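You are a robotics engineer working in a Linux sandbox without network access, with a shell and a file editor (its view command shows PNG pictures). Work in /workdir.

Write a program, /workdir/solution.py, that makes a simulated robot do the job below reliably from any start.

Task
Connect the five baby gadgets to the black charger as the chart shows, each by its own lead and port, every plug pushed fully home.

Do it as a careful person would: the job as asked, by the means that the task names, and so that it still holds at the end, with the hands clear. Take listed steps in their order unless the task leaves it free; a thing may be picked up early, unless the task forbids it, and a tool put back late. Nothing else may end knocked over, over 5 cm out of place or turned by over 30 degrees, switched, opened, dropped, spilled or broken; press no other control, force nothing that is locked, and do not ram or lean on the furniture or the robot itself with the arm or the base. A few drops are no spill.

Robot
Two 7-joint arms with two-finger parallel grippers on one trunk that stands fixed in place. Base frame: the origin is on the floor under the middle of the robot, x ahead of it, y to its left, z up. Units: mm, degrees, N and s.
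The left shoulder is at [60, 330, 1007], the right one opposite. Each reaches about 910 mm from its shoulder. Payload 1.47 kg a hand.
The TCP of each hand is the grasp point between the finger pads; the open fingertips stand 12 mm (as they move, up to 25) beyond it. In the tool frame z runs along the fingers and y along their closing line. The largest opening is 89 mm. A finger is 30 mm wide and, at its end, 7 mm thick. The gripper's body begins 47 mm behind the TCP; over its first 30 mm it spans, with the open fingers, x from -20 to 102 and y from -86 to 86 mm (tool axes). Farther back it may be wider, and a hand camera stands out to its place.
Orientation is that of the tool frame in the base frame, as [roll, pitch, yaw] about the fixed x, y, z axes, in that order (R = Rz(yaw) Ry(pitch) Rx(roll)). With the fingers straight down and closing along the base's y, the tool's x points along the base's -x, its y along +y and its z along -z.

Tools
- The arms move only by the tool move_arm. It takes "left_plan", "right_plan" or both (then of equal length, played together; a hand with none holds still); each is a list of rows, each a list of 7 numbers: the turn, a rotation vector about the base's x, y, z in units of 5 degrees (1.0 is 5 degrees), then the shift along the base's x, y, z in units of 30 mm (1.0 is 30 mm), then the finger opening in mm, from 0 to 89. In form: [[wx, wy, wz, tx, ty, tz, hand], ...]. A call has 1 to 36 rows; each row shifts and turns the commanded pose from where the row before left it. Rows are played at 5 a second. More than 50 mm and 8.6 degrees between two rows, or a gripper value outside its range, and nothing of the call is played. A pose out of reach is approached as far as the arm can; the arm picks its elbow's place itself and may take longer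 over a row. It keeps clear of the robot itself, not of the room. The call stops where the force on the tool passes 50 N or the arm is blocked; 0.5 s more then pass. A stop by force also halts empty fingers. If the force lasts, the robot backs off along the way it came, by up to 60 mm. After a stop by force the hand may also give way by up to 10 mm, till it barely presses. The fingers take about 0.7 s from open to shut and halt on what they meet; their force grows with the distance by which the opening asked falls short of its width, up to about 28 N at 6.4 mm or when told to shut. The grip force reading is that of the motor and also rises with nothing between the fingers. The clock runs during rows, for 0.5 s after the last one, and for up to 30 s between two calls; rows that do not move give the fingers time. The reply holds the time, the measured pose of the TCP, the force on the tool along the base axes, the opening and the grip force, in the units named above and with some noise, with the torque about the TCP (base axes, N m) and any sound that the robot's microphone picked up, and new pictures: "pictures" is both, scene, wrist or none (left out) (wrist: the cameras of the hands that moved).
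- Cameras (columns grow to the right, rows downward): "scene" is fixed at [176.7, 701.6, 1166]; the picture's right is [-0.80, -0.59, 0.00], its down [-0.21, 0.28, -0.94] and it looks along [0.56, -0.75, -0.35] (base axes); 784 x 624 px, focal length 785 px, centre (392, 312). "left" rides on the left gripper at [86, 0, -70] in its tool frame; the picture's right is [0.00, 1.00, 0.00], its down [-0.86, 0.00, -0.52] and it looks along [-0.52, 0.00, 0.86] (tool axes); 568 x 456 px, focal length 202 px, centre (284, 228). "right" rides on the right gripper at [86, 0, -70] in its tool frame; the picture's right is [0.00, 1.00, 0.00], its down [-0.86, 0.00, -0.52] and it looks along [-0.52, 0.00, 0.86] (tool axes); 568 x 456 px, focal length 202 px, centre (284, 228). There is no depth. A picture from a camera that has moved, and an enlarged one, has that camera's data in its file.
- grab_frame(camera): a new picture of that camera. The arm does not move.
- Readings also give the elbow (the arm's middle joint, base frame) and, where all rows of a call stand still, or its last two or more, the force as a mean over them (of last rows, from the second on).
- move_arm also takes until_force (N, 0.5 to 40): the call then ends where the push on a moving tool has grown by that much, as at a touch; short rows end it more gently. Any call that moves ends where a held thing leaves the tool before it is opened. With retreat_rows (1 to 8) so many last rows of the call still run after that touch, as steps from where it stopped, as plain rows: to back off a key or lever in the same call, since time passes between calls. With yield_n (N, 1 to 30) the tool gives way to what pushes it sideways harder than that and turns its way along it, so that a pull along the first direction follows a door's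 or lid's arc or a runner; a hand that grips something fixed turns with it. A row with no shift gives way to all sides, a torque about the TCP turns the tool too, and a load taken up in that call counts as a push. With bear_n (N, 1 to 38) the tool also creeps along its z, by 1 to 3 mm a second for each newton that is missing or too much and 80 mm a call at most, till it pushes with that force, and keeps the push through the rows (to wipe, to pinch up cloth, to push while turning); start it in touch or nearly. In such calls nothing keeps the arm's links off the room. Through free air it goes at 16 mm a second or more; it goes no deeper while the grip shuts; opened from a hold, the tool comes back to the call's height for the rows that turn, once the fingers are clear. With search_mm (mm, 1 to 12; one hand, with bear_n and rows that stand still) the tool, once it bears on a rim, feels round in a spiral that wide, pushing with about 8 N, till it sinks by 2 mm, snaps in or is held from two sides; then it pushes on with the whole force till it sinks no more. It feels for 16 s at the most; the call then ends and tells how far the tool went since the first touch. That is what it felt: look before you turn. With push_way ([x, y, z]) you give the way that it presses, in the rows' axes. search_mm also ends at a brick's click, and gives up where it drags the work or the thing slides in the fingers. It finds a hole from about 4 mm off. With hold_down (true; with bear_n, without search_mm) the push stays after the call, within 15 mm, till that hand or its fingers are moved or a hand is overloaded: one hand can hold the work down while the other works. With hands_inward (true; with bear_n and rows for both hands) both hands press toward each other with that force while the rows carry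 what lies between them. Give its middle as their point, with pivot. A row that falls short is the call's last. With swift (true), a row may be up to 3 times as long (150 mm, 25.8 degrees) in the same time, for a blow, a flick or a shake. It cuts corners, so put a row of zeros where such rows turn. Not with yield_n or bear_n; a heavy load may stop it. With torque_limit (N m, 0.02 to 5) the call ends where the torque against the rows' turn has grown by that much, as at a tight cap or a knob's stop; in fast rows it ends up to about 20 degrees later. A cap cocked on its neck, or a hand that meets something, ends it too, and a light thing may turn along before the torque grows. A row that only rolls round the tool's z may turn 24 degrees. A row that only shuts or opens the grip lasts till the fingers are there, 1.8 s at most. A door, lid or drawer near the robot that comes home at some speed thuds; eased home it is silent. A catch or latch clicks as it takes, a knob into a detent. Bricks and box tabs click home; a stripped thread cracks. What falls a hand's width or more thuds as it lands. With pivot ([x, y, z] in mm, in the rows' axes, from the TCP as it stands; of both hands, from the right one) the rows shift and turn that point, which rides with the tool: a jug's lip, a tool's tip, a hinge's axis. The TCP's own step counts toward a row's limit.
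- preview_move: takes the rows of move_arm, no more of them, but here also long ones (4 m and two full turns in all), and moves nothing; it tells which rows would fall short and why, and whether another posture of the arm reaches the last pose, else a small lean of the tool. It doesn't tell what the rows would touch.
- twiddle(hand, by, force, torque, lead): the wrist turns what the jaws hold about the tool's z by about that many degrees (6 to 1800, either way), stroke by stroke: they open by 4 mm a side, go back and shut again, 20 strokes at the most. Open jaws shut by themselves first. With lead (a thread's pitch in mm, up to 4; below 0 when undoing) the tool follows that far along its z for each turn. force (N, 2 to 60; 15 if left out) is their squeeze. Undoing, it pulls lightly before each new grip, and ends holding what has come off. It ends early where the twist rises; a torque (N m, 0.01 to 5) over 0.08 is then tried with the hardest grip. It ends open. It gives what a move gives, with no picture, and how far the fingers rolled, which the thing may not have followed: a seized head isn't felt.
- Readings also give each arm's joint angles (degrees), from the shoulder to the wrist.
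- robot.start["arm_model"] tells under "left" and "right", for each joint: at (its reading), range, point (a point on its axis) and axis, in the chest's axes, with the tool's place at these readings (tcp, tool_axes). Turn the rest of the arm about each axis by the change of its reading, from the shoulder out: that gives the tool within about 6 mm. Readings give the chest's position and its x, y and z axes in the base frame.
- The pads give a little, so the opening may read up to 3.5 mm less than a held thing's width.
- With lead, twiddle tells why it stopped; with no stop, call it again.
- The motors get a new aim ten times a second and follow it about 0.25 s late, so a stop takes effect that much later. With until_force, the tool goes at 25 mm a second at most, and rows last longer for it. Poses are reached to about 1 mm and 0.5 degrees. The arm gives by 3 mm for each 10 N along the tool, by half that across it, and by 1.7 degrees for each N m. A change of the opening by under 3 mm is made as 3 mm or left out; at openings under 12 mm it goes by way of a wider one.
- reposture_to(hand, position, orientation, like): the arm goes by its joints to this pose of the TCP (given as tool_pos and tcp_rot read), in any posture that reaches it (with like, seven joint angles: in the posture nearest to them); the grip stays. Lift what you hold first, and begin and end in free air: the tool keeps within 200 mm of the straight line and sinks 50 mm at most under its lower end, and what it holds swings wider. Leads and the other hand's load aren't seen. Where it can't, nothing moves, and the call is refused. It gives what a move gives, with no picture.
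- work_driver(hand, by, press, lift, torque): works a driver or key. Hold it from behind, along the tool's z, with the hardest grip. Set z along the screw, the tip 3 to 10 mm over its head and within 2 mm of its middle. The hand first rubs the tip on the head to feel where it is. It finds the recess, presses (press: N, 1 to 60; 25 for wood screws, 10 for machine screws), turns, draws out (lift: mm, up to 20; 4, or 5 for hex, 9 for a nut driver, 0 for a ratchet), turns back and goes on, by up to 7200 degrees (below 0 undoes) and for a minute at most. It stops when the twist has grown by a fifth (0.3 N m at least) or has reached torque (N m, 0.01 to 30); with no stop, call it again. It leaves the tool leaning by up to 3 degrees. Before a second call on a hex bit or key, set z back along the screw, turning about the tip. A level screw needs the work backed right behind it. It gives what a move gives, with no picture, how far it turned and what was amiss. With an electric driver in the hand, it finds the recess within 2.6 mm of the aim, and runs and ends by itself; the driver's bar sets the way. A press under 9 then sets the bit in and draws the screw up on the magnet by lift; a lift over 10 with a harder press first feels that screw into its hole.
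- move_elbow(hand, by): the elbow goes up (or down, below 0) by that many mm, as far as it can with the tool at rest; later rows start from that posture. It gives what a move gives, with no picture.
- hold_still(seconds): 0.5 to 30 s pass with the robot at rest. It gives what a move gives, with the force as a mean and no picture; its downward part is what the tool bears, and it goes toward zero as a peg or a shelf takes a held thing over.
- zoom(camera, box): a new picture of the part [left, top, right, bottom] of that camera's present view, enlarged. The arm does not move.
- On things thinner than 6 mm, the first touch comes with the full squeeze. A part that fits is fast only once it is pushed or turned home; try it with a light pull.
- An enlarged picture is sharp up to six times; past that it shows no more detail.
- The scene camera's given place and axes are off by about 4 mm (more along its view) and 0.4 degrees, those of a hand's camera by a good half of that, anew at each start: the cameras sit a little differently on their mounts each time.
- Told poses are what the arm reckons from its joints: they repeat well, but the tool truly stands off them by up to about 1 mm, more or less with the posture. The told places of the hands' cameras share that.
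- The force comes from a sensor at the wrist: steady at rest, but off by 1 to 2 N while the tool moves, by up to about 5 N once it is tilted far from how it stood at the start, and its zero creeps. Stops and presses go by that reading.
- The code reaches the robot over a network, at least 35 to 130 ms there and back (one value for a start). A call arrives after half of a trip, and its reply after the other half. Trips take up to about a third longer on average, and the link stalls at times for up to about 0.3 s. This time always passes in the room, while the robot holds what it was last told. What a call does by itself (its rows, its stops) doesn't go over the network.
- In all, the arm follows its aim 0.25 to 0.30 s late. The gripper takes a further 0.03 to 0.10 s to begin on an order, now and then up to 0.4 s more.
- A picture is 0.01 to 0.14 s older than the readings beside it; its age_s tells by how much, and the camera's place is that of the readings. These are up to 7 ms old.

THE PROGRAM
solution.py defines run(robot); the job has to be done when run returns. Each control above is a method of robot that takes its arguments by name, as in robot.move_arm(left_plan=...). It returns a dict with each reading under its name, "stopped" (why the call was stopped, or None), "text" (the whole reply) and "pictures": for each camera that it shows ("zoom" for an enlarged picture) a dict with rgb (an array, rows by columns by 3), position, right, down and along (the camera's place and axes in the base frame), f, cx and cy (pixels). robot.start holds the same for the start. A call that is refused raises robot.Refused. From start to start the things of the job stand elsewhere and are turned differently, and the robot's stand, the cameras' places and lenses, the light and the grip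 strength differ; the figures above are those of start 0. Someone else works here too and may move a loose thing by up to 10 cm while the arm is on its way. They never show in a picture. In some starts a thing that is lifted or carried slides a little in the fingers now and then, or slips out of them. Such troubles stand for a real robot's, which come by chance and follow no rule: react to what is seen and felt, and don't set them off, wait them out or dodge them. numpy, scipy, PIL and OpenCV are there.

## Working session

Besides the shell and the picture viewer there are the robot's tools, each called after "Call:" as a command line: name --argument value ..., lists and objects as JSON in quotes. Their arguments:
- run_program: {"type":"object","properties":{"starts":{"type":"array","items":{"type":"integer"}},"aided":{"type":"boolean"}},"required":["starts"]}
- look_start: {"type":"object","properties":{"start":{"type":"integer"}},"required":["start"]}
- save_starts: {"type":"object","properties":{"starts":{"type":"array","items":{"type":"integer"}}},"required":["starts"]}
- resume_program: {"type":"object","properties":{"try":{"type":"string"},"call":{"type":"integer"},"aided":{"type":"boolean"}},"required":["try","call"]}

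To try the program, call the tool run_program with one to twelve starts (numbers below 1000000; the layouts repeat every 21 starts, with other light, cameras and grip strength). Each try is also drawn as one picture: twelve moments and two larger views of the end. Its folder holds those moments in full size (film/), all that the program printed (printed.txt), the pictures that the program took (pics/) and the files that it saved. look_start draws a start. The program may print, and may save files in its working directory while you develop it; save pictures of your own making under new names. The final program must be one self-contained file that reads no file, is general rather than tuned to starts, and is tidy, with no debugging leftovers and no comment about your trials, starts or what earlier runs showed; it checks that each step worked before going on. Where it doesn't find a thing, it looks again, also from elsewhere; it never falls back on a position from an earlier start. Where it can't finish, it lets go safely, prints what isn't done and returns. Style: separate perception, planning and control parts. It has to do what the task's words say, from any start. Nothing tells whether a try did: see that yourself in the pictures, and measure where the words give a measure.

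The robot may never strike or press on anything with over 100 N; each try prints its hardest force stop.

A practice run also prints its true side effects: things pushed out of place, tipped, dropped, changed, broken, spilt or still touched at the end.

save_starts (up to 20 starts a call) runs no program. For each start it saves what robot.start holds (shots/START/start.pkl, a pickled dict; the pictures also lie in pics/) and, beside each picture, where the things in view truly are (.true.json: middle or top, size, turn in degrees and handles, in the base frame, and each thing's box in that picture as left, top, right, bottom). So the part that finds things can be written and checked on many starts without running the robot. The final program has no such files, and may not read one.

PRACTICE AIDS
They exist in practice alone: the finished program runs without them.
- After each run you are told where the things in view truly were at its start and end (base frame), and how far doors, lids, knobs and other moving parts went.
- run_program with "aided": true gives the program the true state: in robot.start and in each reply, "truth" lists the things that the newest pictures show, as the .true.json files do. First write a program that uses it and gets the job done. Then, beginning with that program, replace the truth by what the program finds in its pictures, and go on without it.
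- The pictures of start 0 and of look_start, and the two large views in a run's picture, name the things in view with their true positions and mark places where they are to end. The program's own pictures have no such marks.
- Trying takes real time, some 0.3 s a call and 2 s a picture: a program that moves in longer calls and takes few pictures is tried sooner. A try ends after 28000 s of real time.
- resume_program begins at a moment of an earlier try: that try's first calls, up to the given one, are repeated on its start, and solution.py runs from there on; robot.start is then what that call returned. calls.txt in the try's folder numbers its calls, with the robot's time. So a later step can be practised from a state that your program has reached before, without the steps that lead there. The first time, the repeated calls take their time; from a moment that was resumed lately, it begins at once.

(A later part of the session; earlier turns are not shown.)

```bash
cd /workdir && ls && wc -l src/*.py && cat showf.py && cat x8.py
```

```text
an1.py
an2.py
base0.py
base1.py
build.py
cal1.py
dev.py
e.py
ed.py
ev.py
final_a.py
firsts.py
forces.py
grasps.py
inits.py
kin.py
lg.sh
mont.py
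pa.py
pics
runs
shots
show.py
showf.py
solution.py
src
src_v1
src_v2
src_v3
src_v31
src_v32
src_v33
src_v34
src_v35
src_v36
src_v37
st.py
start0
t.py
t_cmp.py
t_cmp2.py
t_held.py
t_masks.py
t_plan.py
t_plan2.py
tails.npy
tails.py
util.py
v
x1.py
x2.py
x3.py
x4.py
x5.py
x6.py
x7.py
x8.py
    57 src/devtail.py
   109 src/p0_geometry.py
   216 src/p1_perception.py
   332 src/p2_scene.py
   657 src/p3_planning.py
   403 src/p4_control.py
   518 src/p5_job.py
  2292 total
exec(open('dev.py').read())
def pics(run):
    out={}
    for f in sorted(glob.glob(f'runs/{run}/pics/*.json')):
        n=int(f.split('/')[-1].split('_')[0])
        if n==0 or 'true' in f: continue
        p=json.load(open(f)); p['file']=f[:-4]+'png'; out[n]=p
    return out
def view(p):
    return View.from_picture({**p,'rgb':cv2.imread(p['file'])[...,::-1]},np.eye(4))
def surveys(run):
    P=pics(run); return [(n,[P[n+i] for i in range(4)]) for n in sorted(P) if all(n+i in P and abs(P[n+i]['f']/202-2.4)<0.12 for i in range(4))]
def draw(run,pick,face=688,mid=0,k=0.75,cols=2):
    ims=[];lb=[]
    for i,(n,ps) in enumerate(surveys(run)):
        if pick is not None and i not in pick: continue
        m=TableMap([view(p) for p in ps],740,(face-250,mid-500),(face+25,mid+560))
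        ims.append(np.clip(m.rgb[::-1,::-1,::-1],0,255).astype(np.uint8)); lb.append(f'{i}:{n}')
    mont(ims,cols,'v/a.png',k,lb)
def hands(run,a,b):
    T={int(l.split()[0]):l.split()[1:] for l in open(f'runs/{run}/calls.txt')}; P=pics(run)
    for n in range(a,b+1):
        s=f"{n} {T[n][0]} {T[n][2][:7]}"
        if n in P:
            v=View.from_picture({**P[n],'rgb':0},np.eye(4)); s+=f" z{P[n]['f']/202:.1f} {pose_of(v.hand).round().astype(int).tolist()}"
        print(s,end=' | ')
if __name__=='__main__':
    print([(i,n) for i,(n,_) in enumerate(surveys(sys.argv[1]))])
    draw(sys.argv[1],eval(sys.argv[2]) if len(sys.argv)>2 else None)
src=open('showf.py').read().split("if __name__")[0]; exec(src)
run='034_start1011'
hands(run,372,409); print()
P=pics(run)
ns=[112,113,114]+[n for n in range(376,394) if n in P]+[n for n in range(398,409) if n in P][:2]
mont([cv2.imread(P[n]['file']) for n in ns],3,'v/a.png',0.8,[str(n) for n in ns])
for n in (112,113,114,115):
    a=cv2.imread(P[n]['file'])[...,::-1].reshape(-1,3); print(n,np.median(a,axis=0),(a>=253).mean(axis=0))
for i,(n,ps) in enumerate(surveys(run)[:11]):
    m=TableMap([view(p) for p in ps],740,(688-260,-560),(684,560))
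    print(i,*[f"{c[0]}{s.pose[[0,1,3]].round().astype(int).tolist()}{s.breadth:.0f}" for c in LEAD_COLOURS for s in m.plugs(c)])
```

View /workdir/v/a.png

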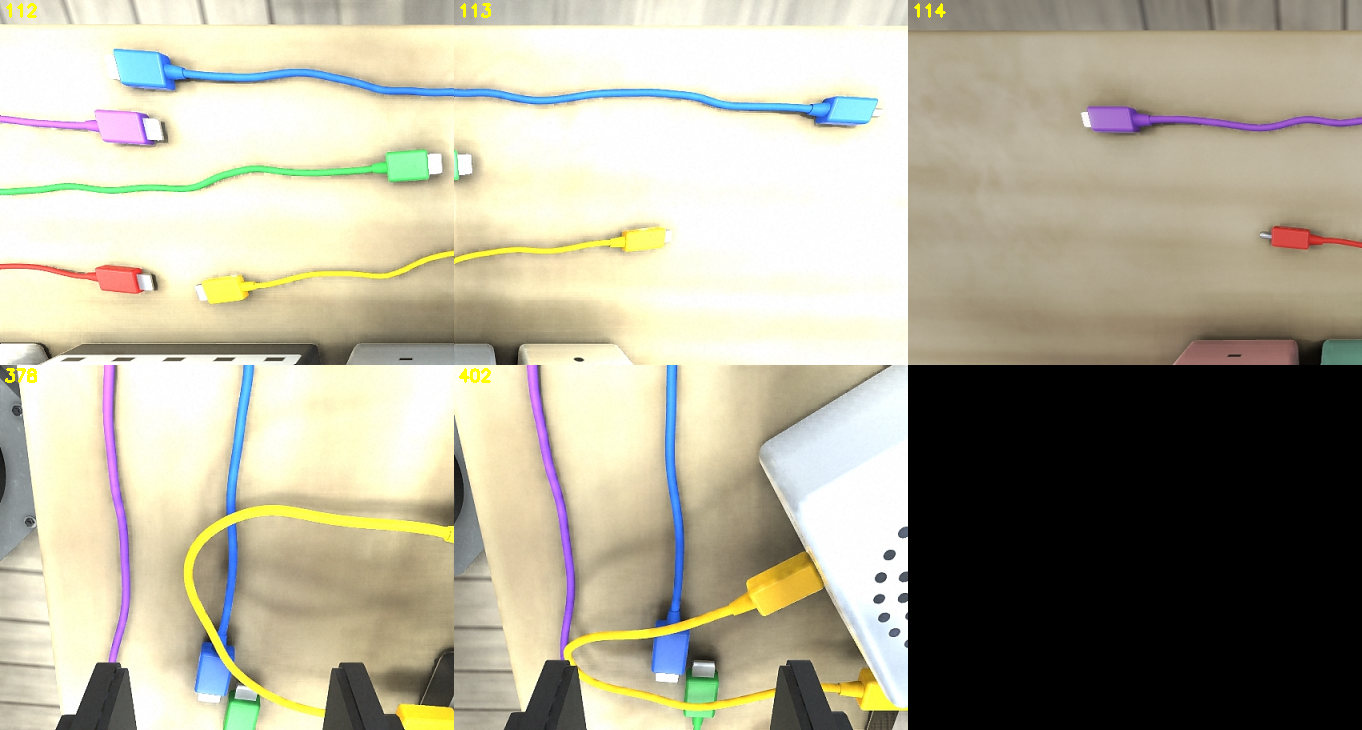

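```bash
cd /workdir && cat src/p0_geometry.py src/p1_perception.py
```

```text
"""Connects five gadgets to a charger, each by the lead and the port that the chart names.

Units are mm, degrees and N. A pose is (x, y, z, yaw, tilt, roll). In a hand's own frame x points
the way a held plug points, y along the closing line and z up the fingers; in a plug's own frame
x points to its metal tip and z up.
"""
from dataclasses import dataclass, field
from functools import cache, reduce
from itertools import permutations, product

import cv2
import numpy as np
from scipy.optimize import linear_sum_assignment
from scipy.spatial import cKDTree
from scipy.spatial.transform import Rotation


# ---------------------------------------------------------------------------------------------
# Geometry and dimensions
# ---------------------------------------------------------------------------------------------

TOOL_TO_HAND = np.diag([-1.0, 1.0, -1.0])
CAMERA_MOUNT = np.array([[0.0, 0.8563, 0.5165, -85.5],
                         [1.0, 0.0, 0.0, 0.0],
                         [0.0, 0.5165, -0.8563, 70.0],
                         [0.0, 0.0, 0.0, 1.0]])
PICTURE_SIZE = np.array([568, 456])
WIDE_OPEN = 89.0
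FINGER_REACH = 24.7
FINGER_HALF_WIDTH = 15.0
FINGER_THICKNESS = 7.0

PLUG_LENGTH = 28.0
PLUG_THICKNESS = 12.0
PLUG_WIDTH = {"large": 18.0, "small": 14.0}
PLUG_ROUNDING = 1.8
CORD_THICKNESS = 4.0
SLEEVE_THICKNESS = 7.2
SOCKET_HEIGHT = 37.0
PORT_PITCH = 38.0
SOCKET_SIZE = {"port": (13.0, 5.5), "flat": (9.0, 3.4), "round": (6.3, 6.3)}
TIP_LENGTH = {"port": 9.0, "flat": 6.5, "round": 10.0}


@dataclass(frozen=True)
class Shape:
    """A plug's body, as it lies."""
    size: str
    on_side: bool = False

    @property
    def width(self):
        return PLUG_THICKNESS if self.on_side else PLUG_WIDTH[self.size]

    @property
    def height(self):
        return PLUG_WIDTH[self.size] if self.on_side else PLUG_THICKNESS


class Setback(Exception):
    """A step did not work out; the job may try it again."""


class OutOfReach(Setback):
    """Neither arm can follow a path."""


class Caught(Setback):
    """A lead has caught on something, which it may have moved."""


def frame(x=0.0, y=0.0, z=0.0, yaw=0.0, tilt=0.0, roll=0.0):
    matrix = np.eye(4)
    matrix[:3, :3] = Rotation.from_euler("ZXY", [yaw, roll, -tilt], degrees=True).as_matrix()
    matrix[:3, 3] = x, y, z
    return matrix


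def unwrap(angle, near, period=360.0):
    return near + (angle - near + period / 2) % period - period / 2


def pose_of(matrix, near_yaw=0.0):
    yaw, roll, pitch = Rotation.from_matrix(matrix[:3, :3]).as_euler("ZXY", degrees=True)
    return np.array([*matrix[:3, 3], unwrap(yaw, near_yaw), -pitch, roll])


def shifted(pose, x=0.0, y=0.0, z=0.0, yaw=0.0, tilt=0.0, roll=0.0):
    return np.asarray(pose, float) + [x, y, z, yaw, tilt, roll]


def advanced(pose, ahead, up=0.0):
    """The pose, moved level along its own heading, and up."""
    return shifted(pose, *(ahead * frame(yaw=pose[3])[:2, 0]), up)


def transform(matrix, points):
    return np.asarray(points, float) @ matrix[:3, :3].T + matrix[:3, 3]


def unit(vectors):
    return vectors / np.linalg.norm(vectors, axis=-1, keepdims=True)


def disc(diameter):
    size = int(diameter) // 2 * 2 + 1
    return cv2.getStructuringElement(cv2.MORPH_ELLIPSE, (size, size))


# ---------------------------------------------------------------------------------------------
# Perception: pictures and outlines
# ---------------------------------------------------------------------------------------------

# Hue, half width of the hue window, least saturation.
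LEAD_COLOURS = {"yellow": (52, 16, 0.58), "red": (2, 14, 0.53), "green": (114, 30, 0.30),
                "blue": (214, 24, 0.27), "purple": (290, 40, 0.25)}
# Mixes of red, green and blue that are high on a lead of that colour and low on all around it.
COLOUR_CONTRAST = {"yellow": (0.1, 0.9, -1.0), "red": (1.0, -1.0, 0.0), "green": (-0.8, 1.0, -0.2),
                   "blue": (-0.8, -0.2, 1.0), "purple": (0.2, -1.0, 0.8)}


@dataclass
class View:
    """A picture with the frames of its camera and of the hand that carries it."""
    rgb: np.ndarray
    camera: np.ndarray
    hand: np.ndarray
    focal: float
    centre: np.ndarray

    @classmethod
    def from_picture(cls, picture, correction):
        told = np.eye(4)
        axes = np.column_stack([picture["right"], picture["down"], picture["along"]])
        told[:3, :3] = Rotation.from_matrix(axes).as_matrix()
        told[:3, 3] = picture["position"]
        hand = told @ np.linalg.inv(CAMERA_MOUNT)
        return cls(np.asarray(picture["rgb"]), hand @ correction @ CAMERA_MOUNT, hand,
                   float(picture["f"]), np.array([picture["cx"], picture["cy"]], float))

    @property
    def eye(self):
        return self.camera[:3, 3]

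    def from_hand(self):
        """The same view, in the hand's own frame."""
        return View(self.rgb, np.linalg.inv(self.hand) @ self.camera, np.eye(4), self.focal, self.centre)

    def depth(self, points):
        return (np.asarray(points, float) - self.eye) @ self.camera[:3, 2]

    def project(self, points):
        local = (np.asarray(points, float) - self.eye) @ self.camera[:3, :3]
        return self.centre + self.focal * local[..., :2] / np.maximum(local[..., 2:], 1.0)

    def shows(self, points, margin=2):
        pixels = self.project(points)
        return np.all((pixels > margin) & (pixels < PICTURE_SIZE - margin), axis=-1)

    def ray(self, pixels):
        slopes = (np.asarray(pixels, float) - self.centre) / self.focal
        return slopes @ self.camera[:3, :2].T + self.camera[:3, 2]

    def on_plane(self, pixels, axis, level):
        """Where the pixels' rays meet the plane on which the given coordinate equals level."""
        rays = self.ray(pixels)
        return self.eye + rays * ((level - self.eye[axis]) / rays[..., axis])[..., None]

    def smooth(self, sigma=0.9):
        return cv2.GaussianBlur(self.rgb.astype(np.float32), (0, 0), sigma)


def sample(image, pixels):
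    spots = (pixels - 0.5).astype(np.float32)
    return cv2.remap(image, spots[..., 0], spots[..., 1], cv2.INTER_LINEAR, borderMode=cv2.BORDER_REPLICATE)


def triangulate(sightings):
    """The point nearest to the rays of (view, pixel) pairs."""
    across = [np.eye(3) - np.outer(ray, ray) for ray in (unit(v.ray(pixel)) for v, pixel in sightings)]
    return np.linalg.solve(sum(across), sum(a @ v.eye for a, (v, _) in zip(across, sightings)))


def colour_masks(rgb, leniency=1.0):
    hue, saturation, value = cv2.split(cv2.cvtColor(rgb.astype(np.float32) / 255, cv2.COLOR_RGB2HSV))
    masks = {}
    for colour, (middle, window, least) in LEAD_COLOURS.items():
        masks[colour] = ((np.abs(unwrap(hue, middle) - middle) < window) & (saturation > least * leniency)
                         & (saturation * value > 0.2 * least * leniency))
    return masks


def colour_field(view, colour):
    """An image that steps down at the outline of a plug of that colour."""
    rgb = view.smooth(1.2)
    return rgb @ np.float32(COLOUR_CONTRAST[colour]) / (0.5 * rgb.max(axis=2) + 50)


def darkness_field(view):
    return -np.log(view.smooth(1.2).max(axis=2) + 40)


def match_edges(view, image, points, tangents, outward, reach):
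    """Looks across each model edge for the image's steepest step down, within reach (mm)."""
    pixels = view.project(points)
    along = unit(view.project(points + 0.1 * tangents) - pixels)
    normals = np.stack([-along[:, 1], along[:, 0]], axis=1)
    normals *= np.sign(np.sum((view.project(points + 0.1 * outward) - pixels) * normals, axis=1))[:, None]
    scale = view.focal / view.depth(points)
    offsets = np.linspace(-reach, reach, 81)[None, :] * scale[:, None]
    profiles = sample(image, pixels[:, None] + normals[:, None] * offsets[..., None])
    drop = -np.gradient(profiles, axis=1) / (offsets[:, 1:2] - offsets[:, :1])
    best = np.argmax(drop * (1 - 0.4 * np.linspace(-1, 1, 81) ** 2), axis=1)
    rows = np.arange(len(best))
    strength = drop[rows, best] * (view.shows(points, 4) & (best > 0) & (best < 80))
    weights = np.clip(strength / max(0.5 * np.percentile(strength, 80), 0.008) - 0.25, 0, 1)
    return pixels + normals * offsets[rows, best][:, None], normals / scale[:, None], weights


def fit_outline(edges_from, views, images, pose, spread, reaches, start=None):
    """Fits a rigid body's pose to its outline in the views, staying within about spread of pose.

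    edges_from(eye) gives the body's outline as seen from there, in the body's frame. Returns the
    pose and the share of the outline that the pictures bear out.
    """
    expected = np.asarray(pose, float)
    pose = expected if start is None else start
    for reach in reaches:
        body = frame(*pose)
        matches = []
        for view, image in zip(views, images):
            points, tangents, outward = edges_from(transform(np.linalg.inv(body), view.eye))
            matches.append((view, points, *match_edges(view, image, transform(body, points),
                                                       tangents @ body[:3, :3].T, outward @ body[:3, :3].T, reach)))

        def gaps(candidate):
            moved = frame(*candidate)
            return np.concatenate([np.sum((view.project(transform(moved, points)) - found) * normals, axis=1)
                                   for view, points, found, normals, _ in matches])

        weights = np.concatenate([match[-1] for match in matches])
        for _ in range(4):
            gap = gaps(pose)
            trust = weights / (1 + (gap / (0.2 * reach)) ** 2) / 0.4 ** 2
            slope = np.column_stack([(gaps(pose + step) - gap) / 0.01 for step in 0.01 * np.eye(6)])
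            prior = 1 / np.asarray(spread, float) ** 2
            pose = pose - np.linalg.solve(slope.T @ (slope * trust[:, None]) + np.diag(prior),
                                          slope.T @ (trust * gap) + prior * (pose - expected))
    return pose, float(np.mean(np.exp(-(gaps(pose) / 0.35) ** 2) * (weights > 0.2)))


def points_along(segments, count):
    """Spreads points over (start, end, outward) segments; gives them with tangents and outward ways."""
    start, end, outward = (np.repeat(np.array(part, float), count, axis=0) for part in zip(*segments))
    share = np.tile((np.arange(count) + 0.5) / count, len(segments))[:, None]
    return start + share * (end - start), unit(end - start), outward


def finger_outline(opening):
    """The edges that the two wide open fingers show to their own camera."""
    segments = []
    for side in (1, -1):
        pad, end = side * opening / 2, -10.4
        back = pad + side * FINGER_THICKNESS
        segments += [((-15, pad + 3 * side, end), (-15, pad + 6 * side, end), (0, 0, -1)),
                     ((-15, back, end + 7), (-15, back, end + 1), (0, side, 0)),
                     ((10, pad, end - 1), (-11, pad, end - 1), (0, -side, 0)),
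                     ((15.4, pad, end + 28), (15.4, pad, end + 7), (0, -side, 0))]
    return lambda eye: points_along(segments, 12)


def plug_outline(shape):
    """The outline of a plug's body, a box with rounded edges."""
    half = np.array([PLUG_LENGTH, shape.width, shape.height]) / 2 - PLUG_ROUNDING

    def edges_from(eye):
        segments = []
        for axis, run in enumerate(np.eye(3)):
            first, second = np.eye(3)[[(axis + 1) % 3, (axis + 2) % 3]]
            for a, b in ((first, second), (first, -second), (-first, second), (-first, -second)):
                middle = (a + b) * half
                for normal in unit(np.cross(run, middle - eye)) * np.array([[1], [-1]]):
                    if normal @ a >= 0 and normal @ b >= 0:
                        centre = middle + PLUG_ROUNDING * normal
                        segments.append((centre - run * half, centre + run * half, normal))
        return points_along(segments, 16)
    return edges_from


def held_outline(shape):
    """The front and rear edges of a gripped plug; its sides blur with their images in the pads."""
    def edges_from(eye):
        points, tangents, outward = plug_outline(shape)(eye)
        clear = (np.abs(tangents[:, 1]) > 0.9) & ((points[:, 0] > 0) | (np.abs(points[:, 1]) > SLEEVE_THICKNESS / 2))
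        return points[clear], tangents[clear], outward[clear]
    return edges_from


def socket_outline(kind):
    """The rim of a socket's opening, in a frame whose x runs into it."""
    wide, high = np.array(SOCKET_SIZE[kind]) / 2
    if kind == "round":
        turn = np.radians(np.arange(0, 361, 30))
        corners = np.column_stack([0 * turn, wide * np.cos(turn), high * np.sin(turn)])
    else:
        corners = np.array([(0, wide, high), (0, -wide, high), (0, -wide, -high), (0, wide, -high), (0, wide, high)])
    segments = [(a, b, unit(a + b)) for a, b in zip(corners, corners[1:])]
    return lambda eye: points_along(segments, 48 // len(segments))


def camera_correction(view, opening):
    """How a hand's camera sits off its told place, from the fingers in its picture; None if unclear."""
    view = view.from_hand()
    image = darkness_field(view)
    fits = []
    for start in sorted(product((0, 5, -5), (0, 3, -3, 6, -6), (0, 4, -4, 8, -8)), key=np.linalg.norm):
        fits.append(fit_outline(finger_outline(opening), [view], [image], np.zeros(6), (4, 3, 4, 0.2, 0.05, 0.2),
                                (3, 2, 1, 0.8), start=np.array([*start, 0, 0, 0.0])))
        if fits[-1][1] > 0.85:
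            break
    pose, support = max(fits, key=lambda fit: fit[1])
    note("  fingers", len(fits), support)  #DEV
    return np.linalg.inv(frame(*pose)) if support > 0.66 else None
```

```bash
cd /workdir && cat src/p2_scene.py
```

```text
# ---------------------------------------------------------------------------------------------
# Perception: leads and plugs
# ---------------------------------------------------------------------------------------------

WOOD = np.float32([150, 126, 90])


@dataclass
class Sighting:
    """A plug as it lies on the table."""
    colour: str
    pose: np.ndarray
    breadth: float


class TableMap:
    """Where each lead lies, from above, at one cell a millimetre."""

    def __init__(self, views, table, low, high):
        self.table = table
        self.origin = np.array(low, float)
        xs, ys = np.meshgrid(np.arange(low[0], high[0]), np.arange(low[1], high[1]), indexing="ij")
        points = np.stack([xs, ys, np.full(xs.shape, table + 5.0)], axis=-1)
        distance = np.array([np.where(view.shows(points), view.depth(points) / view.focal
                                      * np.linalg.norm(points - view.eye, axis=-1), np.inf) for view in views])
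        self.views, self.source = views, distance.argmin(axis=0)
        self.rgb = np.zeros((*xs.shape, 3), np.float32)
        for index, view in enumerate(views):
            part = (self.source == index) & np.isfinite(distance[index])
            if part.any():
                blur = max(0.5, 0.4 * view.focal / (view.eye[2] - table))
                colours = sample(view.smooth(blur), view.project(points))[part]
                self.rgb[part] = colours * WOOD / np.median(colours, axis=0)
        self.masks = colour_masks(self.rgb)
        for colour, mask in self.masks.items():
            _, labels, stats, _ = cv2.connectedComponentsWithStats(mask.astype(np.uint8))
            self.masks[colour] = mask & (stats[:, cv2.CC_STAT_AREA] > 20)[labels]

    def points(self, colour):
        return np.argwhere(self.masks[colour]) + self.origin

    def cord_near(self, colour, point):
        """The middle and the yaw of the piece of bare cord next to a point; None if there is none."""
        points = self.points(colour)
        distances = np.linalg.norm(points - point, axis=1)
        if distances.min(initial=np.inf) > 15:
            return None
        piece = points[np.linalg.norm(points - points[distances.argmin()], axis=1) < 15]
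        if len(piece) < 40:
            return None
        spread, axes = np.linalg.eigh(np.cov(piece.T))
        return (piece.mean(axis=0), np.degrees(np.arctan2(axes[1, 1], axes[0, 1]))) if spread[0] < 7 else None

    def lying_on(self, colour):
        """The colours of the leads that lie across this one, and so hide pieces of it."""
        count, labels = cv2.connectedComponents(self.masks[colour].astype(np.uint8))
        pieces = [np.argwhere(labels == label) for label in range(1, count)]
        others = {c: cv2.dilate(mask.astype(np.uint8), disc(5)) for c, mask in self.masks.items() if c != colour}
        found = set()
        while len(pieces) > 1:
            joined = pieces.pop()
            links = [cKDTree(joined).query(piece) for piece in pieces]
            nearest = np.argmin([gaps.min() for gaps, _ in links])
            gaps, ends = links[nearest]
            gap = np.linspace(pieces[nearest][gaps.argmin()], joined[ends[gaps.argmin()]], 12).round().astype(int)
            found |= {other for other, mask in others.items() if mask[tuple(gap.T)].mean() > 0.4}
            pieces[nearest] = np.concatenate([pieces[nearest], joined])
        return found

    def slack(self, colour, first, last):
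        """How much longer a lead is, at the least, than the straight line between its plugs."""
        span, (x, y) = np.linalg.norm(last - first), unit(last - first)
        along, aside = ((self.points(colour) - first) @ [(x, -y), (y, x)]).T
        course = [(at, np.median(aside[np.abs(along - at) < 5])) for at in np.linspace(0, span, int(span / 20) + 2)
                  if np.sum(np.abs(along - at) < 5) > 15]
        steps = np.diff(np.reshape(course, (-1, 2)), axis=0)
        return np.sum(np.linalg.norm(steps, axis=1) - steps[:, 0])

    def shadows(self, sighting, point):
        """Whether the sighting is where a thing held up at that point shows in the map."""
        return any(np.linalg.norm(view.on_plane(view.project(point), 2, self.table + 5)[:2] - sighting.pose[:2]) < 18
                   for view in self.views if view.shows(point))

    def shows(self, colour, point):
        """Whether any of the pictures has that colour at a point of the room."""
        return any(colour_masks(sample(view.smooth(1.5), view.project(point)[None, None]), 0.8)[colour].any()
                   for view in self.views if view.shows(point))

    def cover(self, mask, centre, yaw, along, across):
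        """The share of a rectangle, given in axes at centre turned by yaw, that the mask covers."""
        u, v = np.meshgrid(np.arange(*along), np.arange(*across))
        cells = transform(frame(*centre, 0, yaw), np.stack([u, v, 0 * u], axis=-1))[..., :2] - self.origin
        return float(cv2.remap(mask.astype(np.float32), cells[..., 1].astype(np.float32),
                               cells[..., 0].astype(np.float32), cv2.INTER_LINEAR).mean())

    def plugs(self, colour):
        """Every plug of that colour: a stout patch with a cord at one end."""
        mask = self.masks[colour]
        others = np.any([m for c, m in self.masks.items() if c != colour], axis=0)
        bridged = cv2.morphologyEx(mask.astype(np.uint8), cv2.MORPH_CLOSE, disc(15)) > 0
        solid = cv2.morphologyEx((mask | (bridged & others)).astype(np.uint8), cv2.MORPH_CLOSE, disc(3))
        for contour in cv2.findContours(solid, cv2.RETR_CCOMP, cv2.CHAIN_APPROX_SIMPLE)[0]:
            if cv2.contourArea(contour) < 450:
                cv2.drawContours(solid, [contour], -1, 1, -1)
        count, labels, stats, _ = cv2.connectedComponentsWithStats(cv2.morphologyEx(solid, cv2.MORPH_OPEN, disc(11)))
        found = []
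        for label in range(1, count):
            if not 200 < stats[label, cv2.CC_STAT_AREA] < 1300:
                continue
            cells = np.argwhere(labels == label)
            spread, axes = np.linalg.eigh(np.cov(cells.T))
            centre = cells.mean(axis=0) + self.origin
            yaw = np.degrees(np.arctan2(axes[1, 1], axes[0, 1]))
            half = np.sqrt(3 * spread[1])
            if self.cover(solid, centre, yaw, (half + 4, half + 22), (-7, 8)) > \
                    self.cover(solid, centre, yaw, (-half - 22, -half - 4), (-7, 8)):
                yaw += 180
            pose = np.array([*centre, self.table + PLUG_THICKNESS / 2, unwrap(yaw, 0), 0, 0])
            found.append(Sighting(colour, pose, np.sqrt(12 * spread[0])))
        return found

    def plug_near(self, colour, point):
        return next((plug for plug in self.plugs(colour) if np.linalg.norm(plug.pose[:2] - point[:2]) < 25), None)


def table_height(left, right):
    """The level at which the leads in two pictures, taken side by side, fall on one another."""
    masks = [colour_masks(view.smooth(0.6)) for view in (left, right)]
    levels = np.arange(right.eye[2] - 520, right.eye[2] - 200)
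    agreement = np.zeros(len(levels))
    for colour in LEAD_COLOURS:
        stout = [cv2.GaussianBlur(mask[colour].astype(np.float32), (0, 0), 2.0) ** 2 for mask in masks]
        rows, columns = np.nonzero(stout[0] > 0.1)
        pixels = np.column_stack([columns, rows])[None] + 0.5
        for index, level in enumerate(levels if len(rows) else ()):
            points = left.on_plane(pixels, 2, level)
            agreement[index] += np.sum(stout[0][rows, columns] * right.shows(points)
                                       * sample(stout[1], right.project(points)))
    return levels[agreement.argmax()] - PLUG_THICKNESS / 2 if agreement.max() > 20 else None


def fit_lying_plug(views, sighting, sizes):
    """The shape and exact pose of a plug near the sighting, and how well the pictures bear it out."""
    images = [colour_field(view, sighting.colour) for view in views]
    x, y, z, yaw, _, _ = sighting.pose
    fits = []
    for shape in (Shape(size, on_side) for size in sizes for on_side in (False, True)):
        resting = (x, y, z + (shape.height - PLUG_THICKNESS) / 2, yaw, 0, 0)
        fits.append((shape, *fit_outline(plug_outline(shape), views, images, resting,
                                         (8, 8, 1.5, 15, 3, 6), (5, 3, 2, 1.2, 0.8))))
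    note("  fits", *[f"{u:.2f} {s.size[0]}{int(s.on_side)} {p.round(1).tolist()}" for s, p, u in sorted(fits, key=lambda fit: -fit[2])[:2]])  #DEV
    return max(fits, key=lambda fit: fit[2] - 0.05 * fit[0].on_side)


def fit_held_plug(view, colour, shape, expected, square):
    """A gripped plug's pose in the hand, and how well the picture bears it out."""
    views, images = [view.from_hand()], [colour_field(view, colour)]
    fits = []
    for nod, spread in ((0, 2), (8, 5), (-8, 5), (16, 5), (-16, 5)):
        fits.append(fit_outline(held_outline(shape), views, images, shifted(expected, tilt=nod),
                                (1, 0.05, 1, 0.1, spread, 1 if square else 6), (3, 1.5, 1, 0.7)))
        if fits[-1][1] > 0.85:
            break
    return max(fits, key=lambda fit: fit[1])


def lies_across(view, colour, shape, pose):
    """Whether another lead hides part of a plug, and so lies on top of it."""
    corners = np.array([(x, y, z) for x in (-0.4, 0.6) for y in (-0.35, 0.35) for z in (0, 0.4)])
    corners = transform(frame(*pose), corners * (PLUG_LENGTH, shape.width, shape.height))
    inside = np.zeros(view.rgb.shape[:2], np.uint8)
    cv2.fillConvexPoly(inside, cv2.convexHull(view.project(corners).astype(np.int32)), 1)
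    others = np.any([mask for c, mask in colour_masks(view.smooth(1.5)).items() if c != colour], axis=0)
    return others[inside > 0].sum() > 0.06 * inside.sum()


# ---------------------------------------------------------------------------------------------
# Perception: sockets, labels and the chart
# ---------------------------------------------------------------------------------------------

@dataclass(eq=False)
class Socket:
    position: np.ndarray
    kind: str
    label: np.ndarray = None


def dark_spots(view, table):
    """Small dark patches on a plain ground that would be the size of a socket at its height."""
    value = view.smooth(0.7).max(axis=2)
    scale = view.focal / (view.eye[2] - table) / 1.25
    ground = cv2.morphologyEx(value, cv2.MORPH_CLOSE, np.ones((int(11 * scale) | 1,) * 2, np.uint8))
    darkness = 1 - value / np.maximum(ground, 1)
    dark = ((darkness > 0.4) & (ground > 50)).astype(np.uint8)
    count, labels, stats, centres = cv2.connectedComponentsWithStats(dark)
    spots = []
    for label in range(1, count):
        left, top, wide, high, area = stats[label]
        point = view.on_plane(centres[label] + 0.5, 2, table + SOCKET_HEIGHT)
        scale = view.focal / max(view.depth(point), 1)
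        rim = int(2.5 * scale) + 2
        if min(left, top) < rim or left + wide + rim > value.shape[1] or top + high + rim > value.shape[0]:
            continue
        if not (4.5 < wide / scale < 17 and 1.2 < high / scale < 10 and area > 0.5 * wide * high):
            continue
        box = np.s_[top - rim:top + high + rim, left - rim:left + wide + rim]
        own = (labels[box] == label).astype(np.uint8)
        ring = cv2.dilate(own, disc(2 * rim)) > cv2.dilate(own, disc(rim))
        if np.mean(darkness[box][ring] > 0.3) < 0.04:
            spots.append((centres[label] + 0.5, point, wide / scale, high / scale))
    return spots


def find_sockets(views, table):
    """The sockets that two or more of the views agree on, from the robot's left to its right."""
    spots = [(view, *spot) for view in views for spot in dark_spots(view, table)]
    sockets = []
    while spots:
        near = [np.linalg.norm(spot[2] - spots[0][2]) < 10 for spot in spots]
        group = [spot for spot, close in zip(spots, near) if close]
        spots = [spot for spot, close in zip(spots, near) if not close]
        if np.ptp([spot[0].eye[1] for spot in group]) < 50:
            continue
        position = triangulate([spot[:2] for spot in group])
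        view, _, _, wide, high = min(group, key=lambda spot: abs(spot[0].eye[1] - position[1]))
        kind = "round" if wide < 2.2 * high else "port" if wide > 11.6 else "flat"
        if abs(position[2] - table - SOCKET_HEIGHT) < 7 and wide < SOCKET_SIZE[kind][0] + 3:
            sockets.append(Socket(position, kind, face_text(view, position)))
    return sorted(sockets, key=lambda socket: -socket.position[1])


def refine_socket(view, socket, yaw):
    """The socket's exact place on its gadget's face, or None if the picture doesn't show it near there."""
    image = darkness_field(view)
    fits = []
    for up, aside in product((0, -4, -8), (0, 4, -4, 8, -8, 12, -12)):
        expected = (*(socket.position + (0, aside, up)), yaw, 0, 0)
        fits.append(fit_outline(socket_outline(socket.kind), [view], [image], expected,
                                (0.05, 3, 2, 0.05, 0.05, 0.05), (2.5, 1.5, 0.8, 0.6)))
        if fits[-1][1] > 0.85:
            break
    pose, support = max(fits, key=lambda fit: fit[1])
    note("  socket", len(fits), pose[:3] - socket.position, support)  #DEV
    # Its height can't have changed: if it seems lower, then the gadget stands nearer.
    height = np.clip(pose[2], socket.position[2] - 1.5, socket.position[2] + 1.5)
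    return view.on_plane(view.project(pose[:3]), 2, height) if support > 0.78 else None


def ink_of(picture):
    """How strongly each pixel belongs to dark writing."""
    grey = picture.max(axis=2)
    return 1 - grey / np.maximum(cv2.morphologyEx(grey, cv2.MORPH_CLOSE, np.ones((15, 15), np.uint8)), 1)


def cropped_word(ink):
    strokes = np.abs(np.diff(ink, axis=1)).sum(axis=1)
    rows = np.flatnonzero(strokes >= 0.45 * strokes.max())
    peaks = ink[rows[0]:rows[-1] + 1].max(axis=0)
    columns = np.flatnonzero(peaks >= 0.55 * np.percentile(peaks, 80))
    return ink[max(rows[0] - 4, 0):rows[-1] + 5, columns[0]:columns[-1] + 1]


def face_text(view, position):
    """The strip of a gadget's face that bears its name."""
    across, up = np.meshgrid(np.arange(48, -48, -0.3), np.arange(34, 9, -0.3))
    return ink_of(sample(view.smooth(0.5), view.project(position + np.stack([0 * up, across, up], axis=-1))))


def word_likeness(word, strip):
    """How well a word from the chart matches somewhere on a strip, at whatever size."""
    scores = [0.0]
    for width in np.arange(0.6, 0.92, 0.008) * strip.shape[1]:
        for stretch in (0.85, 1.0, 1.15):
            height = min(stretch * width * word.shape[0] / word.shape[1], strip.shape[0])
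            template = cv2.resize(word, (int(width), max(int(height), 1)))
            scores.append(cv2.matchTemplate(strip, template, cv2.TM_CCOEFF_NORMED).max())
    return max(scores)


def white_balanced(rgb):
    """The picture, with the bright half of its middle made neutral."""
    rows, columns, _ = np.array(rgb.shape) // 3
    middle = rgb[rows:-rows, columns:-columns].reshape(-1, 3)
    return rgb * 200 / np.median(middle[middle.min(axis=1) >= np.median(middle.min(axis=1))], axis=0)


def chart_bars(rgb):
    """(colour, pixels) of the leads that are drawn on the chart, one below the other; None if unclear."""
    hue, saturation, value = cv2.split(cv2.cvtColor(rgb.astype(np.float32) / 255, cv2.COLOR_RGB2HSV))
    paper = (saturation < 0.33) & (value > 0.47)
    _, labels, stats, _ = cv2.connectedComponentsWithStats(np.uint8((saturation > 0.34) & (value > 0.25)))
    bars = []
    for label in np.flatnonzero((stats[:, 2] > 50) & (stats[:, 2] > 4 * stats[:, 3])):
        own = (labels == label).astype(np.uint8)
        if label and paper[cv2.dilate(own, disc(9)) > cv2.dilate(own, disc(5))].mean() > 0.8:
            bars.append(label)
    if len(bars) < len(LEAD_COLOURS):
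        return None
    spans = stats[bars][:, (0, 2)]
    bars = np.array(bars)[np.argsort(np.abs(spans - np.median(spans, axis=0)).sum(axis=1))[:len(LEAD_COLOURS)]]
    mismatch = np.array([[np.median(np.abs(unwrap(hue[labels == bar], middle) - middle)) for bar in bars]
                         for middle, _, _ in LEAD_COLOURS.values()])
    rows, columns = linear_sum_assignment(mismatch)
    if mismatch[rows, columns].max() > 30:
        return None
    return [(colour, np.argwhere(labels == bar)[:, ::-1] + 0.5) for colour, bar in zip(LEAD_COLOURS, bars[columns])]


def read_chart(view):
    """The chart's rows from the top: each lead's colour and its gadget's name. None if unclear."""
    rgb = white_balanced(view.smooth(0.6))
    bars = []
    for colour, pixels in chart_bars(rgb) or ():
        first, last = pixels[:, 0].min(), pixels[:, 0].max()
        ends = [(end, pixels[np.abs(pixels[:, 0] - end) < 0.08 * (last - first), 1].mean()) for end in (last, first)]
        bars.append((colour, ends))
    if not bars:
        return None
    # The hand cameras ride upside down, so the chart's top row is the picture's lowest.
    bars.sort(key=lambda bar: -bar[1][0][1])
    flat = np.float32([(end, 0.27 * row) for row in range(len(bars)) for end in (0, 1)])
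    seen = np.float32([end for _, ends in bars for end in ends])
    homography, _ = cv2.findHomography(flat, seen)
    if homography is None or np.abs(cv2.perspectiveTransform(flat[None], homography) - seen).max() > 4:
        return None
    rows = []
    for row, (colour, _) in enumerate(bars):
        patch = np.stack(np.meshgrid(np.arange(1.03, 2.09, 0.004), 0.27 * row + np.arange(-0.15, 0.06, 0.004)), -1)
        rows.append((colour, cropped_word(ink_of(sample(rgb, cv2.perspectiveTransform(patch, homography))))))
    return rows
```

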